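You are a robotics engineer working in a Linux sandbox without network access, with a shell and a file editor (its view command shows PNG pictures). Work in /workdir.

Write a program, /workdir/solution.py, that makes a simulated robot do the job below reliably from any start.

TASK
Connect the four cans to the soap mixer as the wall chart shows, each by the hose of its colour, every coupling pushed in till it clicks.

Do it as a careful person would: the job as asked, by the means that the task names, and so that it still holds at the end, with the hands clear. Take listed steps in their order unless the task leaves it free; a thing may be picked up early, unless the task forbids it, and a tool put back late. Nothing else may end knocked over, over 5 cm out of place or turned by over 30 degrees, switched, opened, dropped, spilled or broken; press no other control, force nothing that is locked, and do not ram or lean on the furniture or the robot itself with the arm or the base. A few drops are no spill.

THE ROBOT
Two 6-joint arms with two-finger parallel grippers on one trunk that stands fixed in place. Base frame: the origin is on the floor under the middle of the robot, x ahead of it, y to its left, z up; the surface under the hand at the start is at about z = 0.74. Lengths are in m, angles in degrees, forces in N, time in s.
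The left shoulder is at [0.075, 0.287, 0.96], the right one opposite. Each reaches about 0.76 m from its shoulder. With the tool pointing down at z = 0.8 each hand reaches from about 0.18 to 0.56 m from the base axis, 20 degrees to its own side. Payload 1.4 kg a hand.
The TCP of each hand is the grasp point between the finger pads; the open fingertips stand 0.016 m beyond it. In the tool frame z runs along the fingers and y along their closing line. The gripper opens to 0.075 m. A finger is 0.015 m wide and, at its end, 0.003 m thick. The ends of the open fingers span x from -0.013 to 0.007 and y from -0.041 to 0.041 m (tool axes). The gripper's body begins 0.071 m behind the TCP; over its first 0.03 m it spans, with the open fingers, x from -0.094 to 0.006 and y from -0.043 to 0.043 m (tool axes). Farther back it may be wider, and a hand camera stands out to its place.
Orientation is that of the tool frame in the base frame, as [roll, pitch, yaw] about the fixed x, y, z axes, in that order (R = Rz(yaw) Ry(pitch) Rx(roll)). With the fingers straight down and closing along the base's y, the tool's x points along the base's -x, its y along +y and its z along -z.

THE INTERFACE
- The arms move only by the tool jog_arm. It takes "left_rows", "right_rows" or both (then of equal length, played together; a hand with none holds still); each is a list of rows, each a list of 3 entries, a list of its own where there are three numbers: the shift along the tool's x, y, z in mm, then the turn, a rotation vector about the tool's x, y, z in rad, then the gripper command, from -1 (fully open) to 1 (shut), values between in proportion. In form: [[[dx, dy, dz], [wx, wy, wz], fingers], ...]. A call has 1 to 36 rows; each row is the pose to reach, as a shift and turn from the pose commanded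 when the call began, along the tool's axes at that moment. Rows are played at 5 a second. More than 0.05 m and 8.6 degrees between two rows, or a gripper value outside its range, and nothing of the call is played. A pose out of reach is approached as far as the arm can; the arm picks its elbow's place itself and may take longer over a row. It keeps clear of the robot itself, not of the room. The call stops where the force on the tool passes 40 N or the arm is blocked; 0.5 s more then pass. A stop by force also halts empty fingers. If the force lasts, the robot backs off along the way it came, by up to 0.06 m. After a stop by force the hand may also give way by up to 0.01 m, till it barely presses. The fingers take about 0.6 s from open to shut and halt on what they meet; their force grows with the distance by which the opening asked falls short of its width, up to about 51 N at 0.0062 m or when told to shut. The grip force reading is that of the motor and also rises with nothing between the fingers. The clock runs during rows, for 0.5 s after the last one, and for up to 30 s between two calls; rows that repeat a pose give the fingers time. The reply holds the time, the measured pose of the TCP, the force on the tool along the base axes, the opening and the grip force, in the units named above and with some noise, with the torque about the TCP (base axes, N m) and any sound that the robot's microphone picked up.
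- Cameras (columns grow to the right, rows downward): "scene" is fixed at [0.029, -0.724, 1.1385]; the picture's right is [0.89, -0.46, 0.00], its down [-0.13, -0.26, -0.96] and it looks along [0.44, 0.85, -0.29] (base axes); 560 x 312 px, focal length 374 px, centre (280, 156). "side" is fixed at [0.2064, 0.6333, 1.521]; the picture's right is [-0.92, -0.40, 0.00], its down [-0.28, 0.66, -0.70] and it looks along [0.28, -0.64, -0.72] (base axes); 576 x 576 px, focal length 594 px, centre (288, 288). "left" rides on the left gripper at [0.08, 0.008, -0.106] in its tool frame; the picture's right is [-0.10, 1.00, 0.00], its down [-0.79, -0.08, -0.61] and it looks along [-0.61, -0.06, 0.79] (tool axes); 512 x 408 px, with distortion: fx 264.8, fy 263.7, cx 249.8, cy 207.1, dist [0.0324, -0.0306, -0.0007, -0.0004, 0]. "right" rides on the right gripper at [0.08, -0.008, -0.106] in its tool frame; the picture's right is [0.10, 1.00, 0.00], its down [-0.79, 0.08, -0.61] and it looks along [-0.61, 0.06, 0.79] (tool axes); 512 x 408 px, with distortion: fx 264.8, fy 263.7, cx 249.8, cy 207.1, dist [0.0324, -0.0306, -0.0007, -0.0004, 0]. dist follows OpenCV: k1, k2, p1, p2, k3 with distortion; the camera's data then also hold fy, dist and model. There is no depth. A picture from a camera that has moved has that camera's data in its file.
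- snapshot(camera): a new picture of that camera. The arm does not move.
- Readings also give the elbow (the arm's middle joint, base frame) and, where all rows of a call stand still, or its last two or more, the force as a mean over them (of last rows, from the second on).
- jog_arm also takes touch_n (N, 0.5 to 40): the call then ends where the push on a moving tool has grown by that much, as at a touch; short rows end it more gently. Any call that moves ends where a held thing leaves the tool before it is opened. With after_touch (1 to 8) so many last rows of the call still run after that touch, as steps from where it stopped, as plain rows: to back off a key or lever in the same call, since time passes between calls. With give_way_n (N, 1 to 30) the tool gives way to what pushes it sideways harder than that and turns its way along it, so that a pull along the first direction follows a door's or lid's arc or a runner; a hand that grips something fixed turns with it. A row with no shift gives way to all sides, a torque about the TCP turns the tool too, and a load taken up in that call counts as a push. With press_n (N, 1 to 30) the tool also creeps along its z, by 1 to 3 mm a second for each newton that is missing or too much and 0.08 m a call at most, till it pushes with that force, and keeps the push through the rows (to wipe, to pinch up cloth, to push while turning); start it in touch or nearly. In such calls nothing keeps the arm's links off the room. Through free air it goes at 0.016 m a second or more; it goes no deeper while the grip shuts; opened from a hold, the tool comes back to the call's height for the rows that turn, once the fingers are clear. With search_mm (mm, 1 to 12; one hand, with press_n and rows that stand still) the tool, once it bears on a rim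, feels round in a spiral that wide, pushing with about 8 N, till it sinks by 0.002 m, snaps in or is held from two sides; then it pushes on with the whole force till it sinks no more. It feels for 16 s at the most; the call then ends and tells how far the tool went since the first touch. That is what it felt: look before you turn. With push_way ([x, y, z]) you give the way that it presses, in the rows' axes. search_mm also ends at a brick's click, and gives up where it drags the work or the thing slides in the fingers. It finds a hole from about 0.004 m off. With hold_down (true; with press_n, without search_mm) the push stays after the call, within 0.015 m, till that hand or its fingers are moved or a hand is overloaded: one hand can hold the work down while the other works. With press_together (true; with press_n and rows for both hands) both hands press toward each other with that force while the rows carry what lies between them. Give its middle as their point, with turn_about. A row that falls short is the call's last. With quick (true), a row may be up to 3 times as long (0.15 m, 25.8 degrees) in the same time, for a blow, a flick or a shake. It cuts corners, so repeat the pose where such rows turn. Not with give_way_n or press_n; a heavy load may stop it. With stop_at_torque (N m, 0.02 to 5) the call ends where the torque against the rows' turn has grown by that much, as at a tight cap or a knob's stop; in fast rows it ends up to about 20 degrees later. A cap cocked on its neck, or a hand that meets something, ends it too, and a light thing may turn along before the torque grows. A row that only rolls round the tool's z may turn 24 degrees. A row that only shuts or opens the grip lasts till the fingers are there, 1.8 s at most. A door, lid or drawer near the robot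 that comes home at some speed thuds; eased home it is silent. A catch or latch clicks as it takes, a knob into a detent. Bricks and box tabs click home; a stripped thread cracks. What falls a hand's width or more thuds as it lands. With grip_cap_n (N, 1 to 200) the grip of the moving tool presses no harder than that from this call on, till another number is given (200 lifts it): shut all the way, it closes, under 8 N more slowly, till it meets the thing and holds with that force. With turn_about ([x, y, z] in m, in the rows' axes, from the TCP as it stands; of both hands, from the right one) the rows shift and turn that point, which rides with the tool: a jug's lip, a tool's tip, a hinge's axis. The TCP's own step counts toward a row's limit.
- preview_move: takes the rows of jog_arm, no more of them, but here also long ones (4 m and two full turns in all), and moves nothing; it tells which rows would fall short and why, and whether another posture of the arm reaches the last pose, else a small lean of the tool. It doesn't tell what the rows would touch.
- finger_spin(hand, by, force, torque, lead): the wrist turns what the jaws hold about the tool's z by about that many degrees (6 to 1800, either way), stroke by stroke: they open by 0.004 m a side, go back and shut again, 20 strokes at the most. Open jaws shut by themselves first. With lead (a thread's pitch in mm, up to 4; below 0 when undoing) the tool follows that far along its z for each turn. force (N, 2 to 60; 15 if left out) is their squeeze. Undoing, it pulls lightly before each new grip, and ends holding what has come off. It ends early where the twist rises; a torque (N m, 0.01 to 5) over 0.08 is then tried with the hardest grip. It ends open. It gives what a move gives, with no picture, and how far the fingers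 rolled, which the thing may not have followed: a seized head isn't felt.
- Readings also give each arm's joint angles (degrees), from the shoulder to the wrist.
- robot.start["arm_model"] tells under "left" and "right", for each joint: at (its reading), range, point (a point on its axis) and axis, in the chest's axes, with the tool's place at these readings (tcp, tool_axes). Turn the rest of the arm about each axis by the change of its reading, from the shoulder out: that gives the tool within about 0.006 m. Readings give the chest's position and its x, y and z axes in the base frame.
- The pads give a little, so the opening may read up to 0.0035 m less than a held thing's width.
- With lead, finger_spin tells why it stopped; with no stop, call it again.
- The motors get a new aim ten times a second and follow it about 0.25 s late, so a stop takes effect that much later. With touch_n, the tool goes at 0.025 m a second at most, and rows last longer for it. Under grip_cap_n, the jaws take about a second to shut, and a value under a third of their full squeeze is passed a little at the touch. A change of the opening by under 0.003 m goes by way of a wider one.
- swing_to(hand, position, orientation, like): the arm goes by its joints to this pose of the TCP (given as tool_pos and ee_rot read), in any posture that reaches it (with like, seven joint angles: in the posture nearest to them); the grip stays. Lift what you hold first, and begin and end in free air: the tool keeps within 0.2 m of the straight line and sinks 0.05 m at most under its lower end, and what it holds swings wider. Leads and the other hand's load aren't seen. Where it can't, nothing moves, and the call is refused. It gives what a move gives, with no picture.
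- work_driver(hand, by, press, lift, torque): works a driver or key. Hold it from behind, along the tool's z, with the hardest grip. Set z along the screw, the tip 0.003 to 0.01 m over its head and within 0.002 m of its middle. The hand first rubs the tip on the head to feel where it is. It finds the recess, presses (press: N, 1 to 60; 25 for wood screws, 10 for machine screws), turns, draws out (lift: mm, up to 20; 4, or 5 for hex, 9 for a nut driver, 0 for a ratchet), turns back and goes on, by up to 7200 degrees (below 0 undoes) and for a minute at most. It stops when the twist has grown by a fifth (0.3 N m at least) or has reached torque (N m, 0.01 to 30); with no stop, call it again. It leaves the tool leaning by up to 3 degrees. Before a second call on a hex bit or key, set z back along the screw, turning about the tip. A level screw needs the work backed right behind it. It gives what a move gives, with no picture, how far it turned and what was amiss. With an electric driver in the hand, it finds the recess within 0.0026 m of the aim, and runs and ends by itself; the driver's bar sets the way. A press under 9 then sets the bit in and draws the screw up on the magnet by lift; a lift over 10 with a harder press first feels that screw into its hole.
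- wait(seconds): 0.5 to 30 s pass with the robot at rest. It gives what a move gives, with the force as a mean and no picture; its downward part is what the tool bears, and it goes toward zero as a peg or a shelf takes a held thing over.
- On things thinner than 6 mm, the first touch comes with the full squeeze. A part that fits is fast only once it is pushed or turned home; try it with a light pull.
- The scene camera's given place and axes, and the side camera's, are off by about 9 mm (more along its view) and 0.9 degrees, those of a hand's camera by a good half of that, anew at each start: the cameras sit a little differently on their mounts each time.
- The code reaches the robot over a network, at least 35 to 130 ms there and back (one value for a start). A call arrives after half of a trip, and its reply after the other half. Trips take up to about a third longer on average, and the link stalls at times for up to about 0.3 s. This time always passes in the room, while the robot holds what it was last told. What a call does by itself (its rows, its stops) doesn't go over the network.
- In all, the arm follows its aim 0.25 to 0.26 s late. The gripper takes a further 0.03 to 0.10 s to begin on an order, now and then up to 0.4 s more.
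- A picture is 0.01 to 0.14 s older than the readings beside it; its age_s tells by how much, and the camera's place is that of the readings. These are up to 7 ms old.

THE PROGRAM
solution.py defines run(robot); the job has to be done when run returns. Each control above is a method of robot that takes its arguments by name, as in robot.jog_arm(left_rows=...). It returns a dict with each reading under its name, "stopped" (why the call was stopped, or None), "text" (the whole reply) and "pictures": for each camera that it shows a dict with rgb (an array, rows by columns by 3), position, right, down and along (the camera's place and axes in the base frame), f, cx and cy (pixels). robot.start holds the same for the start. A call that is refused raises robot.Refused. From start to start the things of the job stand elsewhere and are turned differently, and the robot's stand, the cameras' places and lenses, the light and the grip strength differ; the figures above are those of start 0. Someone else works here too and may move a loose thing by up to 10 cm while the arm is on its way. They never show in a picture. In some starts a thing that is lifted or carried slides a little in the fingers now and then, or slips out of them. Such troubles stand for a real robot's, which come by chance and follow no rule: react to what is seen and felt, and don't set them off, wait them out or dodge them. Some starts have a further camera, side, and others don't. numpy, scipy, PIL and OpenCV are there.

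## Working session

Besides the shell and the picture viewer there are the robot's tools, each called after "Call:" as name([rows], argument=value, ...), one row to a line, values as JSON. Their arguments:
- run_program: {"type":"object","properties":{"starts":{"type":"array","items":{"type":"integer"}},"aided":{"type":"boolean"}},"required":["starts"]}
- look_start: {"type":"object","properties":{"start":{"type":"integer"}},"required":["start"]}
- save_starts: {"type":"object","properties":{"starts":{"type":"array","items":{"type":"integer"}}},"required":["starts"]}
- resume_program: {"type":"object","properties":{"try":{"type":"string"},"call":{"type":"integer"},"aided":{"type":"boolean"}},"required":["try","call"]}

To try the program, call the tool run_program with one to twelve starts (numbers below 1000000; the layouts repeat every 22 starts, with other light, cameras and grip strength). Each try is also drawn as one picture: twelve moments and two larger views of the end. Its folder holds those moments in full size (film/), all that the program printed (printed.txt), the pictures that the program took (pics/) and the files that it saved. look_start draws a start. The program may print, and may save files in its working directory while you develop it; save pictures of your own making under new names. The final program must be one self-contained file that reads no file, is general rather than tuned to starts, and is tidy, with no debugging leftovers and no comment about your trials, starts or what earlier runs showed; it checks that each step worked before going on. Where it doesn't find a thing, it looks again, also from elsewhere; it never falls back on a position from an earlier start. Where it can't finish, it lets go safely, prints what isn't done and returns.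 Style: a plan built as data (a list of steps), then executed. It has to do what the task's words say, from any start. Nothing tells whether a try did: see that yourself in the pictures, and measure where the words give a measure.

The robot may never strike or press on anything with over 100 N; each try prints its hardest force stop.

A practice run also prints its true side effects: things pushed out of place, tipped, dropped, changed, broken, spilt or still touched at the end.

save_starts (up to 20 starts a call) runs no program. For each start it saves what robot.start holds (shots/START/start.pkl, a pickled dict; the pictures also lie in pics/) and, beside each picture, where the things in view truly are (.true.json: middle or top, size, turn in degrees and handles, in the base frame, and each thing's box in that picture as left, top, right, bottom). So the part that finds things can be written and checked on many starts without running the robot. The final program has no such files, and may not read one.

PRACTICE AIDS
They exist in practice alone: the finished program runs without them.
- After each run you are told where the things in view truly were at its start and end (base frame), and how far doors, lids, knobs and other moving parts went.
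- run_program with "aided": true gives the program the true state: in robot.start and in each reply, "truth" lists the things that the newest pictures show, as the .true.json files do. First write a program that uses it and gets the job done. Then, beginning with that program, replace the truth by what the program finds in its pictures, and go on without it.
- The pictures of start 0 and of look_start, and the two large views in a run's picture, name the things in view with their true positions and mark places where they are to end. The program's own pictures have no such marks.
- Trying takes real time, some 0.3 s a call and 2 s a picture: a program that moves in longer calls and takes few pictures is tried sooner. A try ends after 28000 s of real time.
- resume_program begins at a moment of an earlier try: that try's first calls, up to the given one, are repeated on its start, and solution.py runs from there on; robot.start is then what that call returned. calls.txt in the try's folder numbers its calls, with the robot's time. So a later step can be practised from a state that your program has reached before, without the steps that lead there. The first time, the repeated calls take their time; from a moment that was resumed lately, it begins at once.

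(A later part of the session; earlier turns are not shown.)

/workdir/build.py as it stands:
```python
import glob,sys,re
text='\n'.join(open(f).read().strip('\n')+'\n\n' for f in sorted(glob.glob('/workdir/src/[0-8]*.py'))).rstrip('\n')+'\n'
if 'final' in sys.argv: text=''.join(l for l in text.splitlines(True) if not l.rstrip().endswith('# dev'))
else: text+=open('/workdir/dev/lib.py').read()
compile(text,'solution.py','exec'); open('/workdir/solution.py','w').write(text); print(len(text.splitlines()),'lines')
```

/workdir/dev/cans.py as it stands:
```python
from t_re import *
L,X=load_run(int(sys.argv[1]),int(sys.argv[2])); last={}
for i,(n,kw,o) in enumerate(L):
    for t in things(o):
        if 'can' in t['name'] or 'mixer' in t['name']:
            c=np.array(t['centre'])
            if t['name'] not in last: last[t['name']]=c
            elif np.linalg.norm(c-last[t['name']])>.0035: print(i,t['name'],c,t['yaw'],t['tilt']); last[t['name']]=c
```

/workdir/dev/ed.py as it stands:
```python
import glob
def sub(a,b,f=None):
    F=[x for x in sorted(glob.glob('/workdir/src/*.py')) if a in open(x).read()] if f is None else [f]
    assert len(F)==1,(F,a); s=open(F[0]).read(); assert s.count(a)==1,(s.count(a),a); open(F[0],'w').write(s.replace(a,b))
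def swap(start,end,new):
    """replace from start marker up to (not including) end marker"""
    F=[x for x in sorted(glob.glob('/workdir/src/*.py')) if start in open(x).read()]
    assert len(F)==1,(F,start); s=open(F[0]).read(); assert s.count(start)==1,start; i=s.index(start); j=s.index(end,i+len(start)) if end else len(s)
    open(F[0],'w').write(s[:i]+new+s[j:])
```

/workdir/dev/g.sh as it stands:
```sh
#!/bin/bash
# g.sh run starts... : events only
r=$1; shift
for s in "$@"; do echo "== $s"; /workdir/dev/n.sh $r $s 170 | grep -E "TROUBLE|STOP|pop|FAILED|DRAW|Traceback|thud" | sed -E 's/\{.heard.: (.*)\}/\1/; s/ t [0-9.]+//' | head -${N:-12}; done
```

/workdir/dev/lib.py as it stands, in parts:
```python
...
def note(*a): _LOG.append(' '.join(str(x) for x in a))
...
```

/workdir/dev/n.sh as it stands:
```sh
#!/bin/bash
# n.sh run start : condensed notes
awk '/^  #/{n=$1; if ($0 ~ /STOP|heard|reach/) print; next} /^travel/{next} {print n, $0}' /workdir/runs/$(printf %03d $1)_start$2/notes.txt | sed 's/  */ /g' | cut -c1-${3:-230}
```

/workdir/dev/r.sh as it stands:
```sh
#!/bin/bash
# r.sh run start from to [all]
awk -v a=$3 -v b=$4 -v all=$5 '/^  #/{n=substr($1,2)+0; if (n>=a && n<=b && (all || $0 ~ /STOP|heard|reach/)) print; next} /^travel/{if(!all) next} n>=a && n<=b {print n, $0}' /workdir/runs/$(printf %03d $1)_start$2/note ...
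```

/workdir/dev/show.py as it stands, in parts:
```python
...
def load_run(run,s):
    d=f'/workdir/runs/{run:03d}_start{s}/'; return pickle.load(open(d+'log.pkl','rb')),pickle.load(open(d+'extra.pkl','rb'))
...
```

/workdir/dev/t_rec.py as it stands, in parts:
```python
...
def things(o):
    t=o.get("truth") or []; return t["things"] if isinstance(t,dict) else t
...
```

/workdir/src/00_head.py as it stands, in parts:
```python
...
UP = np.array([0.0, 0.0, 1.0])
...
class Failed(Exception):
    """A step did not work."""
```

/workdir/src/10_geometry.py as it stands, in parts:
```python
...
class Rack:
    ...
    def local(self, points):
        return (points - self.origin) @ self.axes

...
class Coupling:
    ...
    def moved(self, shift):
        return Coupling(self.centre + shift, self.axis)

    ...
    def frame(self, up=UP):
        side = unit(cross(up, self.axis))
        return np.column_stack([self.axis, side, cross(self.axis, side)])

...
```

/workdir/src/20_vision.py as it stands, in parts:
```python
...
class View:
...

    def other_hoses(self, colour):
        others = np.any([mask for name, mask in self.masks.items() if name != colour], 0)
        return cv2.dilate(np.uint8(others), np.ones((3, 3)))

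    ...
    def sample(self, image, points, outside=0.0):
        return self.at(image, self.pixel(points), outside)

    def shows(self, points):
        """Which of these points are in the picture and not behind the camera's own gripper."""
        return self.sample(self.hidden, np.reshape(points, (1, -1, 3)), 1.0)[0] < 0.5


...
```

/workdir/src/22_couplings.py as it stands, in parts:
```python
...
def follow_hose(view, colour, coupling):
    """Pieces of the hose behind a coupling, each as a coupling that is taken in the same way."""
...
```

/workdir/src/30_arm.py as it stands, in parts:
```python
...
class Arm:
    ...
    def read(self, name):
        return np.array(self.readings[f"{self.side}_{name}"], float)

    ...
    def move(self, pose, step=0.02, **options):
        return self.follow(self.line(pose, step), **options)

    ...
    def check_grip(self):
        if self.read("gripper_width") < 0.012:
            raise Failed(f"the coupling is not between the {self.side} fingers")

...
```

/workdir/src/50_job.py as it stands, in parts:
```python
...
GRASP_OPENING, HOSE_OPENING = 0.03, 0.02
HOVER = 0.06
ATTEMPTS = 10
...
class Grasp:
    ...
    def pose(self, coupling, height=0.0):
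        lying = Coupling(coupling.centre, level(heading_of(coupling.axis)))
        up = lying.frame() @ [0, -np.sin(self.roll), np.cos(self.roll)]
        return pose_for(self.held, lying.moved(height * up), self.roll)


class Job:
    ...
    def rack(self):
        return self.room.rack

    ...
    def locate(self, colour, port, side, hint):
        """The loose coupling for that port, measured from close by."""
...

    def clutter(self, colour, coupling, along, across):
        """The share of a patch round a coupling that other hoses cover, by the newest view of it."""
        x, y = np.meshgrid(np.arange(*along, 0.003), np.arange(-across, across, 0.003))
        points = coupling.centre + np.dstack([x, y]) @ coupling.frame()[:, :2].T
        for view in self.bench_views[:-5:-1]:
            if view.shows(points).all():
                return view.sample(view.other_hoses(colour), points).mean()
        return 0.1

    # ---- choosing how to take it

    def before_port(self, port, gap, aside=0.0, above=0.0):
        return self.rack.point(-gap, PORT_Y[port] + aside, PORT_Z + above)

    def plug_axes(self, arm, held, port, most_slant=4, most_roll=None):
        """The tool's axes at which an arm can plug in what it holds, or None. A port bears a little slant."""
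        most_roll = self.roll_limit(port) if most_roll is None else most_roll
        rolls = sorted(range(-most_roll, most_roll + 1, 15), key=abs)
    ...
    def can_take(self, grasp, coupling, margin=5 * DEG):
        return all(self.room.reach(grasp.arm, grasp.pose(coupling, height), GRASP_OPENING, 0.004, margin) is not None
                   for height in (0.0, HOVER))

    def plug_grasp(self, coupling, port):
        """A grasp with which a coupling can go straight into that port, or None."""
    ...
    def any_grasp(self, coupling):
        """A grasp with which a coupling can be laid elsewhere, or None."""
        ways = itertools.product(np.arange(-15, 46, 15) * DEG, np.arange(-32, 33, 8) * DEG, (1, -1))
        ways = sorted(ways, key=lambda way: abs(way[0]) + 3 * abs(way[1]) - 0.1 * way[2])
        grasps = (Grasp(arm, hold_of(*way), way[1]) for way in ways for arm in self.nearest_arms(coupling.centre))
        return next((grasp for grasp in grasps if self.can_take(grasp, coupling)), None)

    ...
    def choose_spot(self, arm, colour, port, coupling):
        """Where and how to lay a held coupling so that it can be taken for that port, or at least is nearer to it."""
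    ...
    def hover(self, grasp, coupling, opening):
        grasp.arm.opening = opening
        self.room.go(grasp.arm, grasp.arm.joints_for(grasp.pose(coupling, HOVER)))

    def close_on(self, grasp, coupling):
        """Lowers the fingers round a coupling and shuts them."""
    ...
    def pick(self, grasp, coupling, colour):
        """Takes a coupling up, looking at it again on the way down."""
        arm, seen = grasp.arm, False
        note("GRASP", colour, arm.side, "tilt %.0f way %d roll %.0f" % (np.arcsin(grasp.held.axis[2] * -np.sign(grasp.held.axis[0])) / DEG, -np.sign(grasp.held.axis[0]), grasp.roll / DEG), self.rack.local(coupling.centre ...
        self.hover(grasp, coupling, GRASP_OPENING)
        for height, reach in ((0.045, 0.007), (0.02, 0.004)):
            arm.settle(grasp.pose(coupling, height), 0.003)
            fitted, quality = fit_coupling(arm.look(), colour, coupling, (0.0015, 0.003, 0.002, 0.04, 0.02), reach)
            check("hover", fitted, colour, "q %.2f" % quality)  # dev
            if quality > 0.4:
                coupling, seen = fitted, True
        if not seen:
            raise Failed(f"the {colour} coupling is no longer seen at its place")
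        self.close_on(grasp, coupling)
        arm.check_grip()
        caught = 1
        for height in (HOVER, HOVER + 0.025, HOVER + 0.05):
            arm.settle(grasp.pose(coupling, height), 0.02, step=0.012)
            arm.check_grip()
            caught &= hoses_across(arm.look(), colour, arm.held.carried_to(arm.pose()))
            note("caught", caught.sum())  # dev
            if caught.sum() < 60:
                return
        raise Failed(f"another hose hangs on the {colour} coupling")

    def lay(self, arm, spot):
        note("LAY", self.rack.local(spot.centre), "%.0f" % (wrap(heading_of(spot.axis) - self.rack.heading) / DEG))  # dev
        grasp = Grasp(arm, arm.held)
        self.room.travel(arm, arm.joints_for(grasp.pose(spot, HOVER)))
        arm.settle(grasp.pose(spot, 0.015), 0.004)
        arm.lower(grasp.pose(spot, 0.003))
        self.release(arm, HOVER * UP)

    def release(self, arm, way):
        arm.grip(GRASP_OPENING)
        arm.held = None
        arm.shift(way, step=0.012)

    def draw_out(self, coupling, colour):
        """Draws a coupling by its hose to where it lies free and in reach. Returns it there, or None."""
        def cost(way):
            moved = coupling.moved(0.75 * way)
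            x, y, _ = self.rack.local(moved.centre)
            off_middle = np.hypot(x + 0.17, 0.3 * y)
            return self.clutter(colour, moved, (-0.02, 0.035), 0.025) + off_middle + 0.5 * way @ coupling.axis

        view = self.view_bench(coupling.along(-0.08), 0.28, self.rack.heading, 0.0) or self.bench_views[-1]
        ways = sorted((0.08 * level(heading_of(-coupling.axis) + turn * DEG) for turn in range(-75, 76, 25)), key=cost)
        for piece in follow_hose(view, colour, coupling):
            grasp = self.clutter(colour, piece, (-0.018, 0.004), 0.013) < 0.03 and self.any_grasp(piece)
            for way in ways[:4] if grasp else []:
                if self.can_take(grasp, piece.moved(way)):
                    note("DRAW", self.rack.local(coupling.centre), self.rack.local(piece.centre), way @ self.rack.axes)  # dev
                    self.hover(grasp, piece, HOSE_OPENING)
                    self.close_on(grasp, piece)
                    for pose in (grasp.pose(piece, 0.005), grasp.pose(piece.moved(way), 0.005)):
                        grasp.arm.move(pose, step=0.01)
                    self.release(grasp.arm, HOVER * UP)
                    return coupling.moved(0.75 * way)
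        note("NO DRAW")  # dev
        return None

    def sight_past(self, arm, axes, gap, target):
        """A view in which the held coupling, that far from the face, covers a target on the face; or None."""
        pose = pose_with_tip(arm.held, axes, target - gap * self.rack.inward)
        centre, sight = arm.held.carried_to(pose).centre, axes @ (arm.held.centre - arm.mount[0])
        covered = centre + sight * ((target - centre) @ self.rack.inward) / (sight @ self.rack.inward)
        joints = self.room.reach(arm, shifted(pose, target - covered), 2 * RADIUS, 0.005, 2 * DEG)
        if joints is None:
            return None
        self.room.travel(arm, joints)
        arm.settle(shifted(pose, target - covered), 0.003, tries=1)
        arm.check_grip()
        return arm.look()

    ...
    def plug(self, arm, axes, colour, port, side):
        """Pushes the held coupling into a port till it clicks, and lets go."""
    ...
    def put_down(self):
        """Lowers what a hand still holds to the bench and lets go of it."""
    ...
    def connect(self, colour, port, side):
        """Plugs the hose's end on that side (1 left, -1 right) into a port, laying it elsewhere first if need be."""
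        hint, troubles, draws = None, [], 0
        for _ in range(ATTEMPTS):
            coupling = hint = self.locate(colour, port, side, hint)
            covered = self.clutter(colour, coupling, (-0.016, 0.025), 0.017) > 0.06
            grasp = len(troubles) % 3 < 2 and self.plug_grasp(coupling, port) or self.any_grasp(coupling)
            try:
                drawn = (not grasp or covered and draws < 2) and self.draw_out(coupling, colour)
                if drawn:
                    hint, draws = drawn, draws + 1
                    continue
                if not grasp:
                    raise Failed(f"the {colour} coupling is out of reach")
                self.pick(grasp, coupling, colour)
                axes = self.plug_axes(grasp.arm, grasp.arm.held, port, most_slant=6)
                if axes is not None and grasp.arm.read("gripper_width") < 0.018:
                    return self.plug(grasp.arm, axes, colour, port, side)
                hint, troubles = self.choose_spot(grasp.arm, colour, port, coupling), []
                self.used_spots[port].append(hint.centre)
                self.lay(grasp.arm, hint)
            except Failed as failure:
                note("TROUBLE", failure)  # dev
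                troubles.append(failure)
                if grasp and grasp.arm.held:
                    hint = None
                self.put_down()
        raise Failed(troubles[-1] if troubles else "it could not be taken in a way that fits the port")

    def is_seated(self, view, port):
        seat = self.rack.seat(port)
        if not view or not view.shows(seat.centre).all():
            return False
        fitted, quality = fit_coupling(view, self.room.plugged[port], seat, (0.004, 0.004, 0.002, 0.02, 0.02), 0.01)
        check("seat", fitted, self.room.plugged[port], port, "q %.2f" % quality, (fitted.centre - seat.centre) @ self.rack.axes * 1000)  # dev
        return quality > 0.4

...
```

```bash
cd /workdir/dev && python3 show.py 15 -n3 11: 234-252; python3 - <<'E'
import sys; sys.argv=['x']
from t_rec import *
L,X=load_run(15,11)
for i in range(238,253):
    T=things(L[i][2]); print(i,L[i][2].get('right_joint angles'),[(t['name'][:1]+t['name'].split()[-1][:2],t['centre']) for t in T if t['name'].split()[0] in('yellow','green','blue') and 'hose' in t['name'] or t['name']=='yellow coupling' and t['centre'][2]<.79])
print(L[246][2]['text'][:600])
E
python3 cans.py 15 11
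```

```text
238 None [('yho', [0.406, 0.078, 0.762]), ('yco', [0.385, -0.172, 0.749]), ('bho', [0.416, 0.01, 0.762]), ('gho', [0.42, -0.215, 0.765])]
239 [-45.1, -11.0, 0.0, 103.4, 67.6, 73.2, -37.3] [('yho', [0.406, 0.078, 0.762]), ('yco', [0.385, -0.172, 0.749]), ('bho', [0.416, 0.01, 0.762]), ('gho', [0.42, -0.215, 0.765])]
240 [-45.1, -11.0, 0.0, 103.4, 67.6, 73.2, -37.3] [('yho', [0.406, 0.078, 0.762]), ('yco', [0.385, -0.172, 0.749]), ('bho', [0.416, 0.01, 0.762]), ('gho', [0.42, -0.215, 0.765])]
241 [37.1, 32.4, 0.0, 100.1, 45.8, 89.6, -51.7] [('yho', [0.406, 0.078, 0.762]), ('yco', [0.385, -0.172, 0.749]), ('bho', [0.416, 0.01, 0.762]), ('gho', [0.42, -0.215, 0.765])]
242 [36.8, 38.6, 0.0, 102.1, 37.7, 90.4, -52.3] [('yho', [0.406, 0.079, 0.762]), ('yco', [0.384, -0.171, 0.75]), ('bho', [0.416, 0.01, 0.761]), ('gho', [0.419, -0.215, 0.766])]
243 [36.9, 40.5, 0.0, 102.6, 34.7, 90.9, -52.2] [('yho', [0.407, 0.08, 0.761]), ('yco', [0.383, -0.17, 0.751]), ('bho', [0.418, 0.01, 0.76]), ('gho', [0.42, -0.214, 0.769])]
244 [36.7, 40.5, 0.0, 102.6, 33.2, 91.7, -52.8] [('yho', [0.411, 0.08, 0.761]), ('yco', [0.382, -0.169, 0.751]), ('bho', [0.418, 0.01, 0.759]), ('gho', [0.424, -0.218, 0.77])]
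245 [36.8, 40.5, 0.0, 102.3, 34.2, 91.1, -52.5] [('yho', [0.411, 0.08, 0.761]), ('yco', [0.382, -0.17, 0.751]), ('bho', [0.418, 0.009, 0.76]), ('gho', [0.423, -0.219, 0.77])]
246 [47.2, 42.1, 0.0, 97.3, 35.7, 96.9, -43.3] [('yho', [0.389, 0.124, 0.757]), ('yco', [0.37, -0.115, 0.75]), ('bho', [0.416, 0.013, 0.763]), ('gho', [0.438, -0.175, 0.775])]
247 [48.1, 42.8, 0.0, 97.1, 41.9, 87.6, -40.1] [('yho', [0.375, 0.126, 0.754]), ('yco', [0.355, -0.11, 0.751]), ('bho', [0.416, 0.012, 0.763]), ('gho', [0.423, -0.204, 0.763])]
248 [48.1, 36.2, 0.0, 93.7, 52.3, 87.5, -39.8] [('yho', [0.375, 0.125, 0.754]), ('yco', [0.356, -0.112, 0.749]), ('bho', [0.416, 0.012, 0.763]), ('gho', [0.423, -0.204, 0.763])]
249 [-44.9, -10.0, 0.0, 103.3, 67.1, 72.8, -37.6] [('yho', [0.375, 0.125, 0.754]), ('yco', [0.357, -0.112, 0.749]), ('bho', [0.416, 0.012, 0.763]), ('gho', [0.423, -0.204, 0.763])]
250 [-44.9, -10.0, 0.0, 103.3, 67.1, 72.8, -37.6] [('yho', [0.375, 0.125, 0.754]), ('yco', [0.357, -0.112, 0.749]), ('bho', [0.416, 0.012, 0.763]), ('gho', [0.423, -0.204, 0.763])]
251 [-45.0, -10.0, 0.0, 103.3, 67.1, 72.8, -37.6] [('yho', [0.375, 0.125, 0.754]), ('yco', [0.357, -0.112, 0.749]), ('bho', [0.416, 0.012, 0.763]), ('gho', [0.423, -0.204, 0.763])]
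252 None [('yho', [0.375, 0.125, 0.754]), ('yco', [0.357, -0.112, 0.749]), ('bho', [0.416, 0.012, 0.763]), ('gho', [0.423, -0.204, 0.763])]
t: 388.9
left_tool_pos: [0.2746, 0.474, 1.0337]
left_ee_rot: [179.2, 27.7, 176.7]
left_wrist_force: [1.6, 0.7, 0.0]
left_ft_torque: [0.03, 0.01, 0.02]
left_gripper_width: 0.0746
left_grip_force: 0.1
left_joint angles: [-44.7, -9.8, 0.0, 102.0, 67.8, 70.3, -44.3]
left_elbow: [0.0419, 0.282, 1.2202]
right_tool_pos: [0.3618, -0.0476, 0.7716]
right_ee_rot: [-171.6, -1.2, -89.9]
right_wrist_force: [11.2, -8.4, 4.9]
right_ft_torque: [0.09, -0.15, 0.02]
right_gripper_width: 0.007
right_grip_force: 51.9
right_joint angles: [47.2, 42.1, 0.0, 97.3, 35.7, 96.9, -43.3]
right_elbow: [0.1941, -0.1551, 1.156
```

View /workdir/view/a.png

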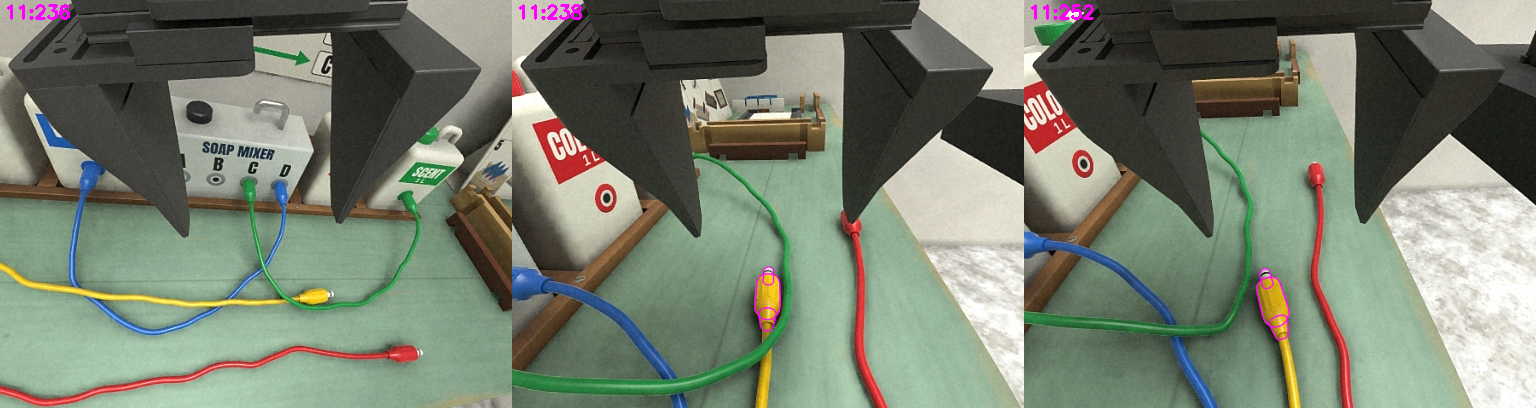

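```bash
cd /workdir/dev && python3 - <<'E'
from ed import *
swap('''        for piece in follow_hose(view, colour, coupling):''',"    def sight_past(",'''        for piece in follow_hose(view, colour, coupling):
            grasp = self.clutter(colour, piece, (-0.018, 0.004), 0.013, 0.03) < 0.03 and self.any_grasp(piece)
            way = next((way for way in ways[:4] if grasp and self.can_take(grasp, piece.moved(way))), None)
            if way is not None and self.drag(grasp, piece, way):
                return coupling.moved(0.75 * way)
        note("NO DRAW")  # dev
        return None

''')
sub("    def draw_out(self, coupling, colour):",'''    def drag(self, grasp, piece, way):
        """Takes a piece of hose and, if it alone is in the fingers, moves it gently; tells whether it did."""
        self.hover(grasp, piece, HOSE_OPENING)
        self.close_on(grasp, piece)
        alone = 0.002 < grasp.arm.read("gripper_width") < 0.0055
        note("DRAW", alone, self.rack.local(piece.centre), way @ self.rack.axes)  # dev
        if alone:
            grasp.arm.move(grasp.pose(piece, 0.006))
            grasp.arm.move(grasp.pose(piece.moved(way), 0.006), step=0.01, touch_n=8)
        self.release(grasp.arm, HOVER * UP)
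        return alone

    def draw_out(self, coupling, colour):''')
swap("    def clutter(self","    # ---- choosing how",'''    def clutter(self, colour, coupling, along, across, height=0.0):
        """The share of a patch round a coupling that other hoses may cross up to that height, by the newest view."""
        x, y = np.meshgrid(np.arange(*along, 0.003), np.arange(-across, across, 0.003))
        points = coupling.centre + np.dstack([x, y]) @ coupling.frame()[:, :2].T
        for view in self.bench_views[:-5:-1]:
            if view.shows(points).all():
                layers = points.reshape(-1, 3) + np.arange(0, height + 0.001, 0.01)[:, None, None] * UP
                return view.sample(view.other_hoses(colour), layers).max(0).mean()
        return 0.1

''')
sub('''    def other_hoses(self, colour):
''','''    @functools.lru_cache(8)
    def other_hoses(self, colour):
''')
sub('''        self.close_on(grasp, coupling)
        arm.check_grip()
        caught = 1
''','''        self.close_on(grasp, coupling)
        arm.check_grip()
        self.lift(grasp, coupling, colour)

    def lift(self, grasp, coupling, colour):
        """Lifts a gripped coupling, unless another hose is pinched with it or rises with it."""
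        arm, caught = grasp.arm, 1
        for height in (HOVER, HOVER + 0.025, HOVER + 0.05) if arm.read("gripper_width") < 0.0185 else ():
''')
sub('''        for height in (HOVER, HOVER + 0.025, HOVER + 0.05):
''','')
sub('''raise Failed(f"another hose hangs on the {colour} coupling")''','''raise Tangled(f"another hose hangs on the {colour} coupling")''')
sub('''    """A step did not work."""
''','''    """A step did not work."""


class Tangled(Failed):
    """A coupling cannot be moved without another hose."""
''')
swap("        hint, troubles, draws = None, [], 0\n","    def is_seated(",'''        hint, troubles, draws, tangled = None, [], 0, False
        for _ in range(ATTEMPTS):
            coupling = hint = self.locate(colour, port, side, hint)
            covered = draws < 2 and self.clutter(colour, coupling, (-0.016, 0.025), 0.017) > 0.06
            grasp = len(troubles) % 3 < 2 and self.plug_grasp(coupling, port) or self.any_grasp(coupling)
            try:
                drawn = (tangled or covered or not grasp) and self.draw_out(coupling, colour)
                tangled = False
                if drawn:
                    hint, draws = drawn, draws + 1
                    continue
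                if not grasp:
                    raise Failed(f"the {colour} coupling is out of reach")
                self.pick(grasp, coupling, colour)
                axes = self.plug_axes(grasp.arm, grasp.arm.held, port, most_slant=6)
                if axes is not None:
                    return self.plug(grasp.arm, axes, colour, port, side)
                hint, troubles = self.choose_spot(grasp.arm, colour, port, coupling), []
                self.used_spots[port].append(hint.centre)
                self.lay(grasp.arm, hint)
            except Failed as failure:
                note("TROUBLE", failure)  # dev
                troubles.append(failure)
                tangled = isinstance(failure, Tangled)
                if grasp and grasp.arm.held:
                    hint = None
                self.put_down()
        raise Failed(troubles[-1] if troubles else "it could not be taken in a way that fits the port")

''')
E
sed -n '/def pick/,/def lay/p' ../src/50_job.py | grep -v "# dev"; cd ..; python3 build.py; cat dev/t_plan.py
```

```text
    def pick(self, grasp, coupling, colour):
        """Takes a coupling up, looking at it again on the way down."""
        arm, seen = grasp.arm, False
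        self.hover(grasp, coupling, GRASP_OPENING)
        for height, reach in ((0.045, 0.007), (0.02, 0.004)):
            arm.settle(grasp.pose(coupling, height), 0.003)
            fitted, quality = fit_coupling(arm.look(), colour, coupling, (0.0015, 0.003, 0.002, 0.04, 0.02), reach)
            if quality > 0.4:
                coupling, seen = fitted, True
        if not seen:
            raise Failed(f"the {colour} coupling is no longer seen at its place")
        self.close_on(grasp, coupling)
        arm.check_grip()
        self.lift(grasp, coupling, colour)

    def lift(self, grasp, coupling, colour):
        """Lifts a gripped coupling, unless another hose is pinched with it or rises with it."""
        arm, caught = grasp.arm, 1
        for height in (HOVER, HOVER + 0.025, HOVER + 0.05) if arm.read("gripper_width") < 0.0185 else ():
            arm.settle(grasp.pose(coupling, height), 0.02, step=0.012)
            arm.check_grip()
            caught &= hoses_across(arm.look(), colour, arm.held.carried_to(arm.pose()))
            if caught.sum() < 60:
                return
        raise Tangled(f"another hose hangs on the {colour} coupling")

    def lay(self, arm, spot):
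1610 lines
from t_find import *
from multiprocessing import Pool
def mk(s):
    st=load(s); T=truth(s); rack=true_rack(T)
    job=Job.__new__(Job); R=Start(st); job.arms=[Arm(R,dict(st),h) for h in('left','right')]; job.room=Room(job.arms,rack); job.bench_views=[]; job.clutter=lambda *a:0; job.used_spots={p:[] for p in range(8)}
    return job,rack,true_couplings(T)
def roll_of(rack,ax): return round(turn_between(rack.axes[:,1],ax[:,1],rack.inward)/DEG)
def one(s):
    job,rack,cs=mk(s); t=time.time()
    out=[' '.join('.' if r is None else '%d'%roll_of(rack,r) for r in [job.plug_axes(a,hold_of(47*DEG,ahead=.0105),p) for p in range(8)]) for a in job.arms]
    for col,ports in dict(yellow=(0,3),blue=(1,5),red=(2,6),green=(4,7)).items():
        for c,p in zip(sorted(cs[col],key=lambda c:-rack.local(c.centre)[1]),ports):
            d=job.plug_grasp(c,p); g=d or job.any_grasp(c)
            out.append(col[0]+':'+('NONE' if not g else '%s%d%s/%d'%(g.arm.side[0].upper() if d else g.arm.side[0],round(np.arcsin(g.held.axis[2]*-np.sign(g.held.axis[0]))/DEG),'f' if g.held.axis[0]>0 else '',round(g.roll/DEG))))
    return '%d %s %.1f'%(s,'|'.join(out),time.time()-t)
if __name__=='__main__': print('\n'.join(Pool(2).map(one,[int(a) for a in sys.argv[1:]] or [s for s in range(22) if s!=18])))
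```

Call:
run_program(starts=[6,12,13,14,15,16], aided=true)

```text
start 6: the program ran to its end; ended at 583 s after 378 calls; force stops 0; side effects: none; picture: runs/016_start6/film.png
truly, at the start (base frame, m): yellow hose middle [0.281, 0.067, 0.744]; yellow coupling middle [0.246, 0.319, 0.749], turned 5.0 degrees; yellow coupling middle [0.316, -0.186, 0.749], turned -172.0 degrees; blue hose middle [0.433, 0.009, 0.744]; blue coupling middle [0.451, 0.265, 0.749], turned -4.0 degrees; blue coupling middle [0.414, -0.246, 0.749], turned 176.0 degrees; red hose middle [0.263, 0.023, 0.746]; red coupling middle [0.312, 0.274, 0.749], turned -7.0 degrees; red coupling middle [0.229, -0.232, 0.749], turned 174.0 degrees; green hose middle [0.356, -0.068, 0.744]; green coupling middle [0.327, 0.187, 0.749], turned 7.0 degrees; green coupling middle [0.387, -0.323, 0.749], turned -173.0 degrees; water can middle [0.537, 0.18, 0.83], turned -90.0 degrees; colour can middle [0.537, -0.19, 0.83], turned -90.0 degrees; soap mixer middle [0.538, -0.005, 0.826], turned -90.0 degrees; scent can middle [0.537, -0.32, 0.83], turned -90.0 degrees
truly, at the end (base frame, m): yellow hose middle [0.368, 0.17, 0.767]; yellow coupling middle [0.481, 0.31, 0.795], turned -89.0 degrees; yellow coupling middle [0.482, 0.02, 0.795], turned -90.0 degrees; blue hose middle [0.365, 0.056, 0.763]; blue coupling middle [0.482, 0.18, 0.794], turned -89.0 degrees; blue coupling middle [0.482, -0.08, 0.795], turned -90.0 degrees; red hose middle [0.363, -0.053, 0.765]; red coupling middle [0.482, 0.07, 0.795], turned -90.0 degrees; red coupling middle [0.482, -0.189, 0.794], turned -90.0 degrees; green hose middle [0.369, -0.169, 0.764]; green coupling middle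 [0.482, -0.03, 0.795], turned -90.0 degrees; green coupling middle [0.481, -0.32, 0.794], turned -90.0 degrees; mould side middle [0.405, -0.515, 0.768], turned 180.0 degrees; yoke middle [0.395, -0.465, 0.755], turned -90.0 degrees; mould side middle [0.405, -0.565, 0.768], turned 0.0 degrees; strainer lid middle [0.173, 0.595, 0.758], turned -90.0 degrees
calls 379 snaps 8 troubles 0 pops 0 lays 2 cpu 37

start 12: the program ran to its end; ended at 650 s after 402 calls; force stops 0; side effects: none; picture: runs/016_start12/film.png
truly, at the start (base frame, m): yellow hose middle [0.305, 0.188, 0.744]; yellow coupling middle [0.3, 0.444, 0.749], turned 1.0 degrees; yellow coupling middle [0.31, -0.069, 0.749], turned -179.0 degrees; blue hose middle [0.428, 0.237, 0.744]; blue coupling middle [0.427, 0.493, 0.749], turned 0.0 degrees; blue coupling middle [0.428, -0.02, 0.749], turned -180.0 degrees; red hose middle [0.253, 0.178, 0.744]; red coupling middle [0.233, 0.434, 0.749], turned 4.0 degrees; red coupling middle [0.273, -0.078, 0.749], turned -175.0 degrees; green hose middle [0.358, 0.221, 0.744]; green coupling middle [0.341, 0.477, 0.749], turned 4.0 degrees; green coupling middle [0.375, -0.035, 0.749], turned -176.0 degrees; yoke middle [0.395, -0.315, 0.755], turned -90.0 degrees; mould side middle [0.405, -0.365, 0.768], turned 180.0 degrees; mould side middle [0.405, -0.415, 0.768], turned 0.0 degrees; scent can middle [0.537, -0.17, 0.83], turned -90.0 degrees
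truly, at the end (base frame, m): yellow hose middle [0.369, 0.324, 0.766]; yellow coupling middle [0.482, 0.46, 0.795], turned -90.0 degrees; yellow coupling middle [0.482, 0.17, 0.795], turned -91.0 degrees; blue hose middle [0.365, 0.208, 0.764]; blue coupling middle [0.482, 0.33, 0.795], turned -90.0 degrees; blue coupling middle [0.482, 0.07, 0.795], turned -90.0 degrees; red hose middle [0.363, 0.097, 0.766]; red coupling middle [0.482, 0.219, 0.794], turned -88.0 degrees; red coupling middle [0.482, -0.04, 0.794], turned -90.0 degrees; green hose middle [0.368, -0.019, 0.763]; green coupling middle [0.481, 0.12, 0.794], turned -90.0 degrees; green coupling middle [0.481, -0.17, 0.795], turned -90.0 degrees; mould side middle [0.405, -0.415, 0.768], turned 0.0 degrees; yoke middle [0.26, -0.62, 0.755], turned 0.0 degrees; mould side middle [0.405, -0.365, 0.768], turned 180.0 degrees; yoke middle [0.395, -0.315, 0.755], turned -90.0 degrees
calls 403 snaps 8 troubles 1 pops 0 lays 1 cpu 41

start 13: the program ran to its end; ended at 855 s after 565 calls; force stops 0; side effects: none; picture: runs/016_start13/film.png
truly, at the start (base frame, m): yellow hose middle [0.291, -0.037, 0.744]; yellow coupling middle [0.269, 0.215, 0.749], turned -3.0 degrees; yellow coupling middle [0.296, -0.289, 0.749], turned 176.0 degrees; blue hose middle [0.425, 0.075, 0.744]; blue coupling middle [0.427, 0.332, 0.749], turned -3.0 degrees; blue coupling middle [0.423, -0.182, 0.749], turned 179.0 degrees; red hose middle [0.289, 0.072, 0.745]; red coupling middle [0.337, 0.324, 0.749], turned -7.0 degrees; red coupling middle [0.248, -0.181, 0.749], turned 180.0 degrees; green hose middle [0.393, -0.007, 0.746]; green coupling middle [0.452, 0.242, 0.749], turned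 -10.0 degrees; green coupling middle [0.344, -0.26, 0.749], turned 171.0 degrees; water can middle [0.537, 0.18, 0.83], turned -90.0 degrees; soap base can middle [0.537, 0.31, 0.83], turned -90.0 degrees; soap mixer middle [0.538, -0.005, 0.826], turned -90.0 degrees; colour can middle [0.538, -0.19, 0.83], turned -90.0 degrees
truly, at the end (base frame, m): yellow hose middle [0.365, 0.171, 0.768]; yellow coupling middle [0.477, 0.311, 0.795], turned -90.0 degrees; yellow coupling middle [0.481, 0.02, 0.795], turned -90.0 degrees; blue hose middle [0.366, 0.059, 0.764]; blue coupling middle [0.482, 0.179, 0.795], turned -90.0 degrees; blue coupling middle [0.482, -0.08, 0.795], turned -90.0 degrees; red hose middle [0.364, -0.053, 0.765]; red coupling middle [0.482, 0.07, 0.795], turned -90.0 degrees; red coupling middle [0.482, -0.19, 0.794], turned -91.0 degrees; green hose middle [0.37, -0.168, 0.764]; green coupling middle [0.482, -0.03, 0.795], turned -90.0 degrees; green coupling middle [0.482, -0.32, 0.794], turned -90.0 degrees; filling spout middle [0.33, 0.577, 0.793], turned -90.0 degrees; mould side middle [0.405, -0.515, 0.768], turned -180.0 degrees; yoke middle [0.395, -0.465, 0.755], turned -90.0 degrees; mould side middle [0.405, -0.565, 0.768], turned 0.0 degrees
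Not done: plug the yellow hose into its can (no loose yellow coupling was found).
calls 566 snaps 7 troubles 2 pops 0 lays 3 cpu 52

start 14: the program ran to its end; ended at 664 s after 416 calls; force stops 0; side effects: none; picture: runs/016_start14/film.png
truly, at the start (base frame, m): yellow hose middle [0.389, 0.079, 0.744]; yellow coupling middle [0.336, 0.33, 0.749], turned 12.0 degrees; yellow coupling middle [0.453, -0.169, 0.749], turned -159.0 degrees; blue hose middle [0.425, -0.012, 0.744]; blue coupling middle [0.416, 0.245, 0.749], turned 2.0 degrees; blue coupling middle [0.432, -0.268, 0.749], turned -177.0 degrees; red hose middle [0.247, -0.086, 0.744]; red coupling middle [0.238, 0.171, 0.749], turned 2.0 degrees; red coupling middle [0.255, -0.342, 0.749], turned -178.0 degrees; green hose middle [0.339, -0.037, 0.744]; green coupling middle [0.341, 0.22, 0.749], turned 0.0 degrees; green coupling middle [0.338, -0.293, 0.749], turned 180.0 degrees; soap base can middle [0.537, 0.31, 0.83], turned -90.0 degrees; water can middle [0.537, 0.18, 0.83], turned -90.0 degrees; colour can middle [0.537, -0.19, 0.83], turned -90.0 degrees; filling spout middle [0.33, 0.577, 0.793], turned -90.0 degrees
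truly, at the end (base frame, m): yellow hose middle [0.368, 0.172, 0.765]; yellow coupling middle [0.481, 0.31, 0.795], turned -90.0 degrees; yellow coupling middle [0.482, 0.02, 0.795], turned -90.0 degrees; blue hose middle [0.366, 0.049, 0.763]; blue coupling middle [0.482, 0.18, 0.795], turned -89.0 degrees; blue coupling middle [0.482, -0.08, 0.795], turned -90.0 degrees; red hose middle [0.363, -0.053, 0.767]; red coupling middle [0.482, 0.07, 0.795], turned -90.0 degrees; red coupling middle [0.481, -0.19, 0.794], turned -90.0 degrees; green hose middle [0.369, -0.168, 0.764]; green coupling middle [0.482, -0.03, 0.795], turned -90.0 degrees; green coupling middle [0.481, -0.32, 0.795], turned -91.0 degrees; filling spout middle [0.33, 0.577, 0.793], turned -90.0 degrees; filling spout middle [0.33, 0.625, 0.793], turned -90.0 degrees; mould side middle [0.405, -0.515, 0.768], turned 180.0 degrees; yoke middle [0.395, -0.465, 0.755], turned -90.0 degrees
calls 417 snaps 8 troubles 0 pops 0 lays 2 cpu 44

start 15: the program ran to its end; ended at 942 s after 589 calls; force stops 0; side effects: none; picture: runs/016_start15/film.png
truly, at the start (base frame, m): yellow hose middle [0.376, -0.143, 0.744]; yellow coupling middle [0.355, 0.113, 0.749], turned 11.0 degrees; yellow coupling middle [0.386, -0.399, 0.749], turned -178.0 degrees; blue hose middle [0.456, 0.003, 0.745]; blue coupling middle [0.453, 0.257, 0.749], turned 4.0 degrees; blue coupling middle [0.416, -0.247, 0.749], turned 172.0 degrees; red hose middle [0.258, -0.051, 0.744]; red coupling middle [0.243, 0.206, 0.749], turned 4.0 degrees; red coupling middle [0.274, -0.307, 0.749], turned -176.0 degrees; green hose middle [0.418, -0.111, 0.744]; green coupling middle [0.381, 0.143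, 0.749], turned 9.0 degrees; green coupling middle [0.432, -0.365, 0.749], turned -180.0 degrees; soap base can middle [0.537, 0.26, 0.83], turned -90.0 degrees; filling spout middle [0.33, 0.527, 0.793], turned -90.0 degrees; colour can middle [0.538, -0.24, 0.83], turned -90.0 degrees; soap mixer middle [0.538, -0.055, 0.826], turned -90.0 degrees
truly, at the end (base frame, m): yellow hose middle [0.371, 0.121, 0.765]; yellow coupling middle [0.482, 0.26, 0.795], turned -90.0 degrees; yellow coupling middle [0.482, -0.029, 0.795], turned -91.0 degrees; blue hose middle [0.38, 0.024, 0.768]; blue coupling middle [0.482, 0.13, 0.794], turned -88.0 degrees; blue coupling middle [0.482, -0.13, 0.795], turned -90.0 degrees; red hose middle [0.363, -0.102, 0.766]; red coupling middle [0.482, 0.02, 0.795], turned -89.0 degrees; red coupling middle [0.482, -0.24, 0.795], turned -90.0 degrees; green hose middle [0.37, -0.217, 0.763]; green coupling middle [0.481, -0.08, 0.795], turned -90.0 degrees; green coupling middle [0.482, -0.37, 0.795], turned -90.0 degrees; filling spout middle [0.33, 0.527, 0.793], turned -90.0 degrees; filling spout middle [0.33, 0.575, 0.793], turned -90.0 degrees; valve cap middle [0.255, 0.57, 0.75], turned -90.0 degrees; yoke middle [0.395, -0.515, 0.755], turned -90.0 degrees
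calls 590 snaps 8 troubles 2 pops 0 lays 3 cpu 52

start 16: the program ran to its end; ended at 617 s after 410 calls; force stops 0; side effects: none; picture: runs/016_start16/film.png
truly, at the start (base frame, m): yellow hose middle [0.395, 0.172, 0.746]; yellow coupling middle [0.431, 0.42, 0.749], turned -19.0 degrees; yellow coupling middle [0.315, -0.053, 0.755], turned 135.0 degrees; blue hose middle [0.465, 0.171, 0.744]; blue coupling middle [0.5, 0.425, 0.749], turned -8.0 degrees; blue coupling middle [0.431, -0.083, 0.749], turned 172.0 degrees; red hose middle [0.325, 0.124, 0.744]; red coupling middle [0.351, 0.379, 0.749], turned -6.0 degrees; red coupling middle [0.299, -0.131, 0.749], turned 174.0 degrees; green hose middle [0.388, 0.05, 0.746]; green coupling middle [0.441, 0.299, 0.749], turned -16.0 degrees; green coupling middle [0.345, -0.202, 0.749], turned 165.0 degrees; yoke middle [0.445, -0.365, 0.755], turned -90.0 degrees; mould side middle [0.455, -0.415, 0.768], turned 180.0 degrees; mould side middle [0.455, -0.465, 0.768], turned 0.0 degrees; scent can middle [0.587, -0.22, 0.83], turned -90.0 degrees
truly, at the end (base frame, m): yellow hose middle [0.418, 0.27, 0.765]; yellow coupling middle [0.531, 0.41, 0.794], turned -90.0 degrees; yellow coupling middle [0.532, 0.12, 0.794], turned -90.0 degrees; blue hose middle [0.414, 0.16, 0.764]; blue coupling middle [0.532, 0.28, 0.794], turned -90.0 degrees; blue coupling middle [0.531, 0.02, 0.795], turned -91.0 degrees; red hose middle [0.413, 0.048, 0.766]; red coupling middle [0.532, 0.17, 0.794], turned -90.0 degrees; red coupling middle [0.532, -0.089, 0.794], turned -90.0 degrees; green hose middle [0.42, -0.065, 0.763]; green coupling middle [0.531, 0.07, 0.794], turned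 -91.0 degrees; green coupling middle [0.532, -0.22, 0.795], turned -90.0 degrees; filling spout middle [0.38, 0.677, 0.793], turned -90.0 degrees; mould side middle [0.455, -0.465, 0.768], turned 0.0 degrees; mould side middle [0.455, -0.415, 0.768], turned 180.0 degrees; yoke middle [0.445, -0.365, 0.755], turned -90.0 degrees
calls 411 snaps 8 troubles 0 pops 0 lays 2 cpu 43
```

```bash
cd /workdir/dev && ./g.sh 16 6 12 13 14 15 16; python3 plugs.py 16 13 | grep -v CLICK; grep -n "did not click" ../runs/016_start13/notes.txt
```

```text
== 6
== 12
#128 TROUBLE the green coupling sits askew in the fingers
#184 DRAW True [-0.152 0.091 0.008] [ 0.06 -0.053 0. ]
#269 DRAW True [-0.209 -0.055 0.008] [0.03 0.074 0. ]
== 13
#168 TROUBLE the green coupling sits askew in the fingers
#383 TROUBLE the yellow coupling did not click
#422 FAILED no loose yellow coupling was found
#505 FAILED no loose yellow coupling was found
#556 FAILED no loose yellow coupling was found
== 14
#174 DRAW True [-0.107 -0.03 0.009] [0.003 0.08 0. ]
#279 DRAW True [-0.148 -0.082 0.009] [-0.053 -0.06 0. ]
#293 DRAW True [-0.207 -0.012 0.009] [-0.04 -0.069 0. ]
== 15
#112 DRAW True [-0.063 -0.06 0.009] [-0.018 0.078 0. ]
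#120 NO DRAW
#134 TROUBLE the coupling is not between the left fingers
 #135 l 4 [ 7.1 -32.6 -8.2] [0.4185, -0.1699, 0.8475] F [-3.9, 5.3, 0.5] w 0.0 STOP stopped in row 1 (left hand): the held thing left the tool 
#153 DRAW True [-0.159 0.005 0.009] [0.003 0.08 0. ]
#199 DRAW True [-0.045 -0.182 0.009] [-0.052 0.061 0. ]
#250 DRAW True [-0.118 0.079 0.009] [ 0.031 -0.074 0. ]
 #252 r 9 [ 76.2 -29.9 -3.3] {'touch_n': 8} [0.3748, 0.0385, 0.7666] F [-4.5, -4.6, 1.1] w 0.0042 STOP stopped in row 1 (right hand): the force on the tool change
#306 DRAW True [-0.137 0.115 0.009] [ 0.007 -0.08 0. ]
 #308 r 10 [82.8 -4.5 -4.9] {'touch_n': 8} [0.3554, 0.0791, 0.7671] F [-3.5, -4.6, 1.2] w 0.004 STOP stopped in row 1 (right hand): the force on the tool changed 
#319 DRAW True [-0.132 0.128 0.009] [ 0.005 -0.08 0. ]
 #321 r 10 [83.6 4.4 -4.6] {'touch_n': 8} [0.3589, 0.0923, 0.7668] F [-4.4, -6.1, 1.2] w 0.004 STOP stopped in row 1 (right hand): the force on the tool changed b
== 16
#270 DRAW True [-0.143 0.006 0.009] [0.057 0.056 0. ]
 #272 l 9 [62.1 49.2 -4. ] {'touch_n': 8} [0.4477, 0.1474, 0.7616] F [4.0, -2.1, -2.6] w 0.0041 STOP stopped in row 8 (left hand): the force on the tool changed b
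#285 DRAW True [-0.118 -0.013 0.009] [-0.061 0.052 0. ]
13 #165 gRc mouth -1.0 -0.2 |kept p 2.2/10 0.45 [(6.0,13),(21.0,51)] p 11.4 dz 3.5 touch 0 sweeps 0 the green coupling sits askew in the fingers
13 #354 yLc mouth 0.9 -0.3 |kept p 2.3/0 0.54 [(5.5,32),(11.0,50)] p 1.5 dz -0.9 touch 2 sweeps 6 first [2 0 0] 1 the yellow coupling did not click
668:TROUBLE the yellow coupling did not click
```

```bash
cd /workdir/dev && ./r.sh 16 13 356 386 1 | cut -c1-125; python3 cans.py 16 13
```

```text
 #356 l 2 [-0.3 -0. -0.5] [0.4104, 0.2852, 0.8247] F [0.2, 0.7, 2.1] w 0.0166 
 #357 snapshot left
357 kept err [-5.6 -7.5 -1.8] dh -0.9 pitch 2.3/0
357 disc 0.54 [(5.5, 32), (11.0, 50)]
357 in hand err [-5.6 -7.9 -2.4] dh -0.9 pitch 1.5/0 tip change [-0.003 -0.4 -0.877]
 #358 l 4 [-5.5 27.1 6.3] [0.4193, 0.3137, 0.8258] F [-4.0, -0.2, 3.5] w 0.0166 
 #359 l 6 [-17. -0.7 24.3] [0.4503, 0.3113, 0.8259] F [-3.5, -0.3, 1.9] w 0.0166 
 #360 l 2 [2.2 0.6 -0.2] [0.449, 0.3116, 0.824] F [-1.4, 1.2, 2.0] w 0.0166 
 #361 l 3 [-20.1 1.1 2.6] [0.4521, 0.3123, 0.8269] F [-3.1, 0.0, -0.1] w 0.0166 
361 P 6 aim [-5.8 0.4 -1.6] at [-2.5 1.2 1.5] true [1. 1. 1.] 1 
 #362 l 3 [-1.9 0.1 2.8] [0.4536, 0.3122, 0.8256] F [-5.8, 0.5, -1.1] w 0.0166 
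362 P 6 aim [-2.5 0.4 -1.6] at [-1.2 1.1 0.] true [2. 0. 0.] 1 
 #363 l 6 [6.1 13.1 -3.5] [0.452, 0.318, 0.8265] F [-2.2, -2.5, -4.1] w 0.0166 
363 P 3 aim [-1.2 12.9 2.9] at [-3. 5.4 0.8] true [1. 3. 1.] 0 
 #364 l 6 [-0.4 -26. 0.9] [0.4527, 0.307, 0.8265] F [0.5, 2.8, -2.2] w 0.0166 
364 P 3 aim [-1.2 -11.1 2.1] at [-2.5 -2.1 0.8] true [1. -1. 1.] 0 
 #365 l 2 [-6.1 14.3 2.6] [0.4543, 0.313, 0.8259] F [-1.7, -1.4, 0.8] w 0.0166 
365 P 5 aim [0.3 1.6 0.8] at [-0.8 2.3 0.1] true [3. 1. 0.] 0 
 #366 l 2 [-17.8 1.1 3.9] [0.4572, 0.312, 0.8274] F [-6.7, -0.1, -1.1] w 0.0166 
366 P 10 aim [2.2 1.6 0.8] at [2.1 1.1 1.6] true [5. 1. 1.] 0 
 #367 l 2 [-14.9 0.9 4.5] [0.4609, 0.3124, 0.8281] F [-12.3, -0.6, -3.9] w 0.0166 
367 P 14 aim [5.1 1.6 0.8] at [5.9 1.4 2.4] true [8. 0. 1.] 0 
 #368 l 4 [46.8 -3.1 -13.6] [0.457, 0.3128, 0.8251] F [5.8, -0.5, -2.4] w 0.0166 
368 P 0 aim [2.9 1.6 0.8] at [2.1 1.8 -0.6] true [6. 0. 0.] 0 
 #369 l 6 [-7.4 12.6 -2.3] [0.4549, 0.3171, 0.8261] F [6.2, -3.9, -7.0] w 0.0166 
369 P 3 aim [-1.2 12.9 1.3] at [0. 4.3 0.4] true [4. 1. 0.] 0 
 #370 l 6 [-0.4 -26. 0.9] [0.4544, 0.3077, 0.8258] F [2.9, 3.5, -4.5] w 0.0166 
370 P 3 aim [-1.2 -11.1 0.5] at [-0.5 -1.6 0.3] true [3. 0. 0.] 0 
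 #371 l 2 [-8.5 14. 3.9] [0.4558, 0.3129, 0.826] F [-1.8, -1.0, -0.7] w 0.0166 
371 P 5 aim [2.8 1.3 0.4] at [0.6 2.3 0.2] true [4. 1. 0.] 0 
 #372 l 2 [-17.2 1. 3.1] [0.4591, 0.3126, 0.828] F [-8.6, -0.2, -4.3] w 0.0166 
372 P 10 aim [3.6 1.3 0.4] at [4.1 1.6 2.3] true [7. 1. 1.] 0 
 #373 l 2 [-15.2 0.9 4.9] [0.4625, 0.313, 0.8271] F [-9.3, -0.6, 2.6] w 0.0166 
373 P 14 aim [7.1 1.3 0.4] at [7.4 2. 1.3] true [9. 0. -0.] -1 
 #374 l 4 [47.1 -3.1 -14.1] [0.4591, 0.3132, 0.8255] F [7.0, 0.6, -5.6] w 0.0166 
374 P 0 aim [4.4 1.3 0.4] at [4.2 2.2 -0.2] true [9. 0. 0.] 0 
 #375 l 6 [-5.6 12.9 -2.8] [0.4545, 0.3174, 0.8256] F [4.4, -1.0, -3.3] w 0.0166 
375 P 3 aim [-1.2 12.9 -0.3] at [-0.2 4.4 0.] true [4. 2. 0.] 1 
 #376 l 6 [-0.4 -26. 0.9] [0.455, 0.3078, 0.8253] F [3.7, 3.8, -6.4] w 0.0166 
376 P 3 aim [-1.2 -11.1 -1.1] at [0.2 -1.4 -0.2] true [4. 0. 0.] 1 
 #377 l 2 [-9.5 14.3 3.4] [0.4576, 0.3136, 0.8252] F [-2.4, -0.4, 3.7] w 0.0166 
377 P 5 aim [3. 1.5 -0.1] at [2.7 2.7 -0.5] true [6. 1. 0.] 0 
 #378 l 2 [-18.3 1.1 4.5] [0.4604, 0.3132, 0.8264] F [-9.5, -0.4, 1.0] w 0.0166 
378 P 10 aim [5.7 1.5 -0.1] at [5.5 2.1 0.7] true [8. 1. 0.] 0 
 #379 l 2 [-14.8 0.9 4.4] [0.4628, 0.3133, 0.8272] F [-11.8, -0.3, 0.1] w 0.0166 
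379 P 14 aim [8.5 1.5 -0.1] at [7.8 2.1 1.4] true [10. 1. 0.] 0 
 #380 l 4 [47.6 -3.2 -14.9] [0.4599, 0.3134, 0.8253] F [6.7, 0.0, -5.2] w 0.0166 
380 P 0 aim [4.8 1.5 -0.1] at [5. 2.3 -0.4] true [9. 1. 0.] 0 
 #381 l 3 [16.7 -0.2 -2.7] [0.4584, 0.3131, 0.8237] F [1.0, 0.1, 1.8] w 0.0166 
381 P -5 aim [5. 2.3 -0.4] at [3.5 1.9 -2.] true [9. 1. 0.] 1 
 #382 l 4 [-0. 0. 0.] [0.448, 0.3134, 0.8152] F [2.3, -0.2, -0.1] w 0.0302 
 #383 l 5 [-12.3 -0.6 -38.7] [0.4258, 0.3135, 0.8472] F [3.8, -0.3, -1.8] w 0.0302 
383 TROUBLE the yellow coupling did not click
383 travel left 2 gap 0.030 of 0.020 [-1. -1. 135. 43. 94. 61.]
 #384 l 14 [75.1 -41.2 -91.5] [0.3058, 0.2752, 0.8505] F [2.2, 1.0, -2.2] w 0.0749 
 #385 snapshot left
385 travel left 2 gap 0.039 of 0.020 [13. 0. 99. 81. 90. 13.]
 #386 l 12 [20.4 -36.1 -151.3] [0.3062, 0.2327, 1.0017] F [-3.6, 0.9, -2.8] w 0.0749 
```

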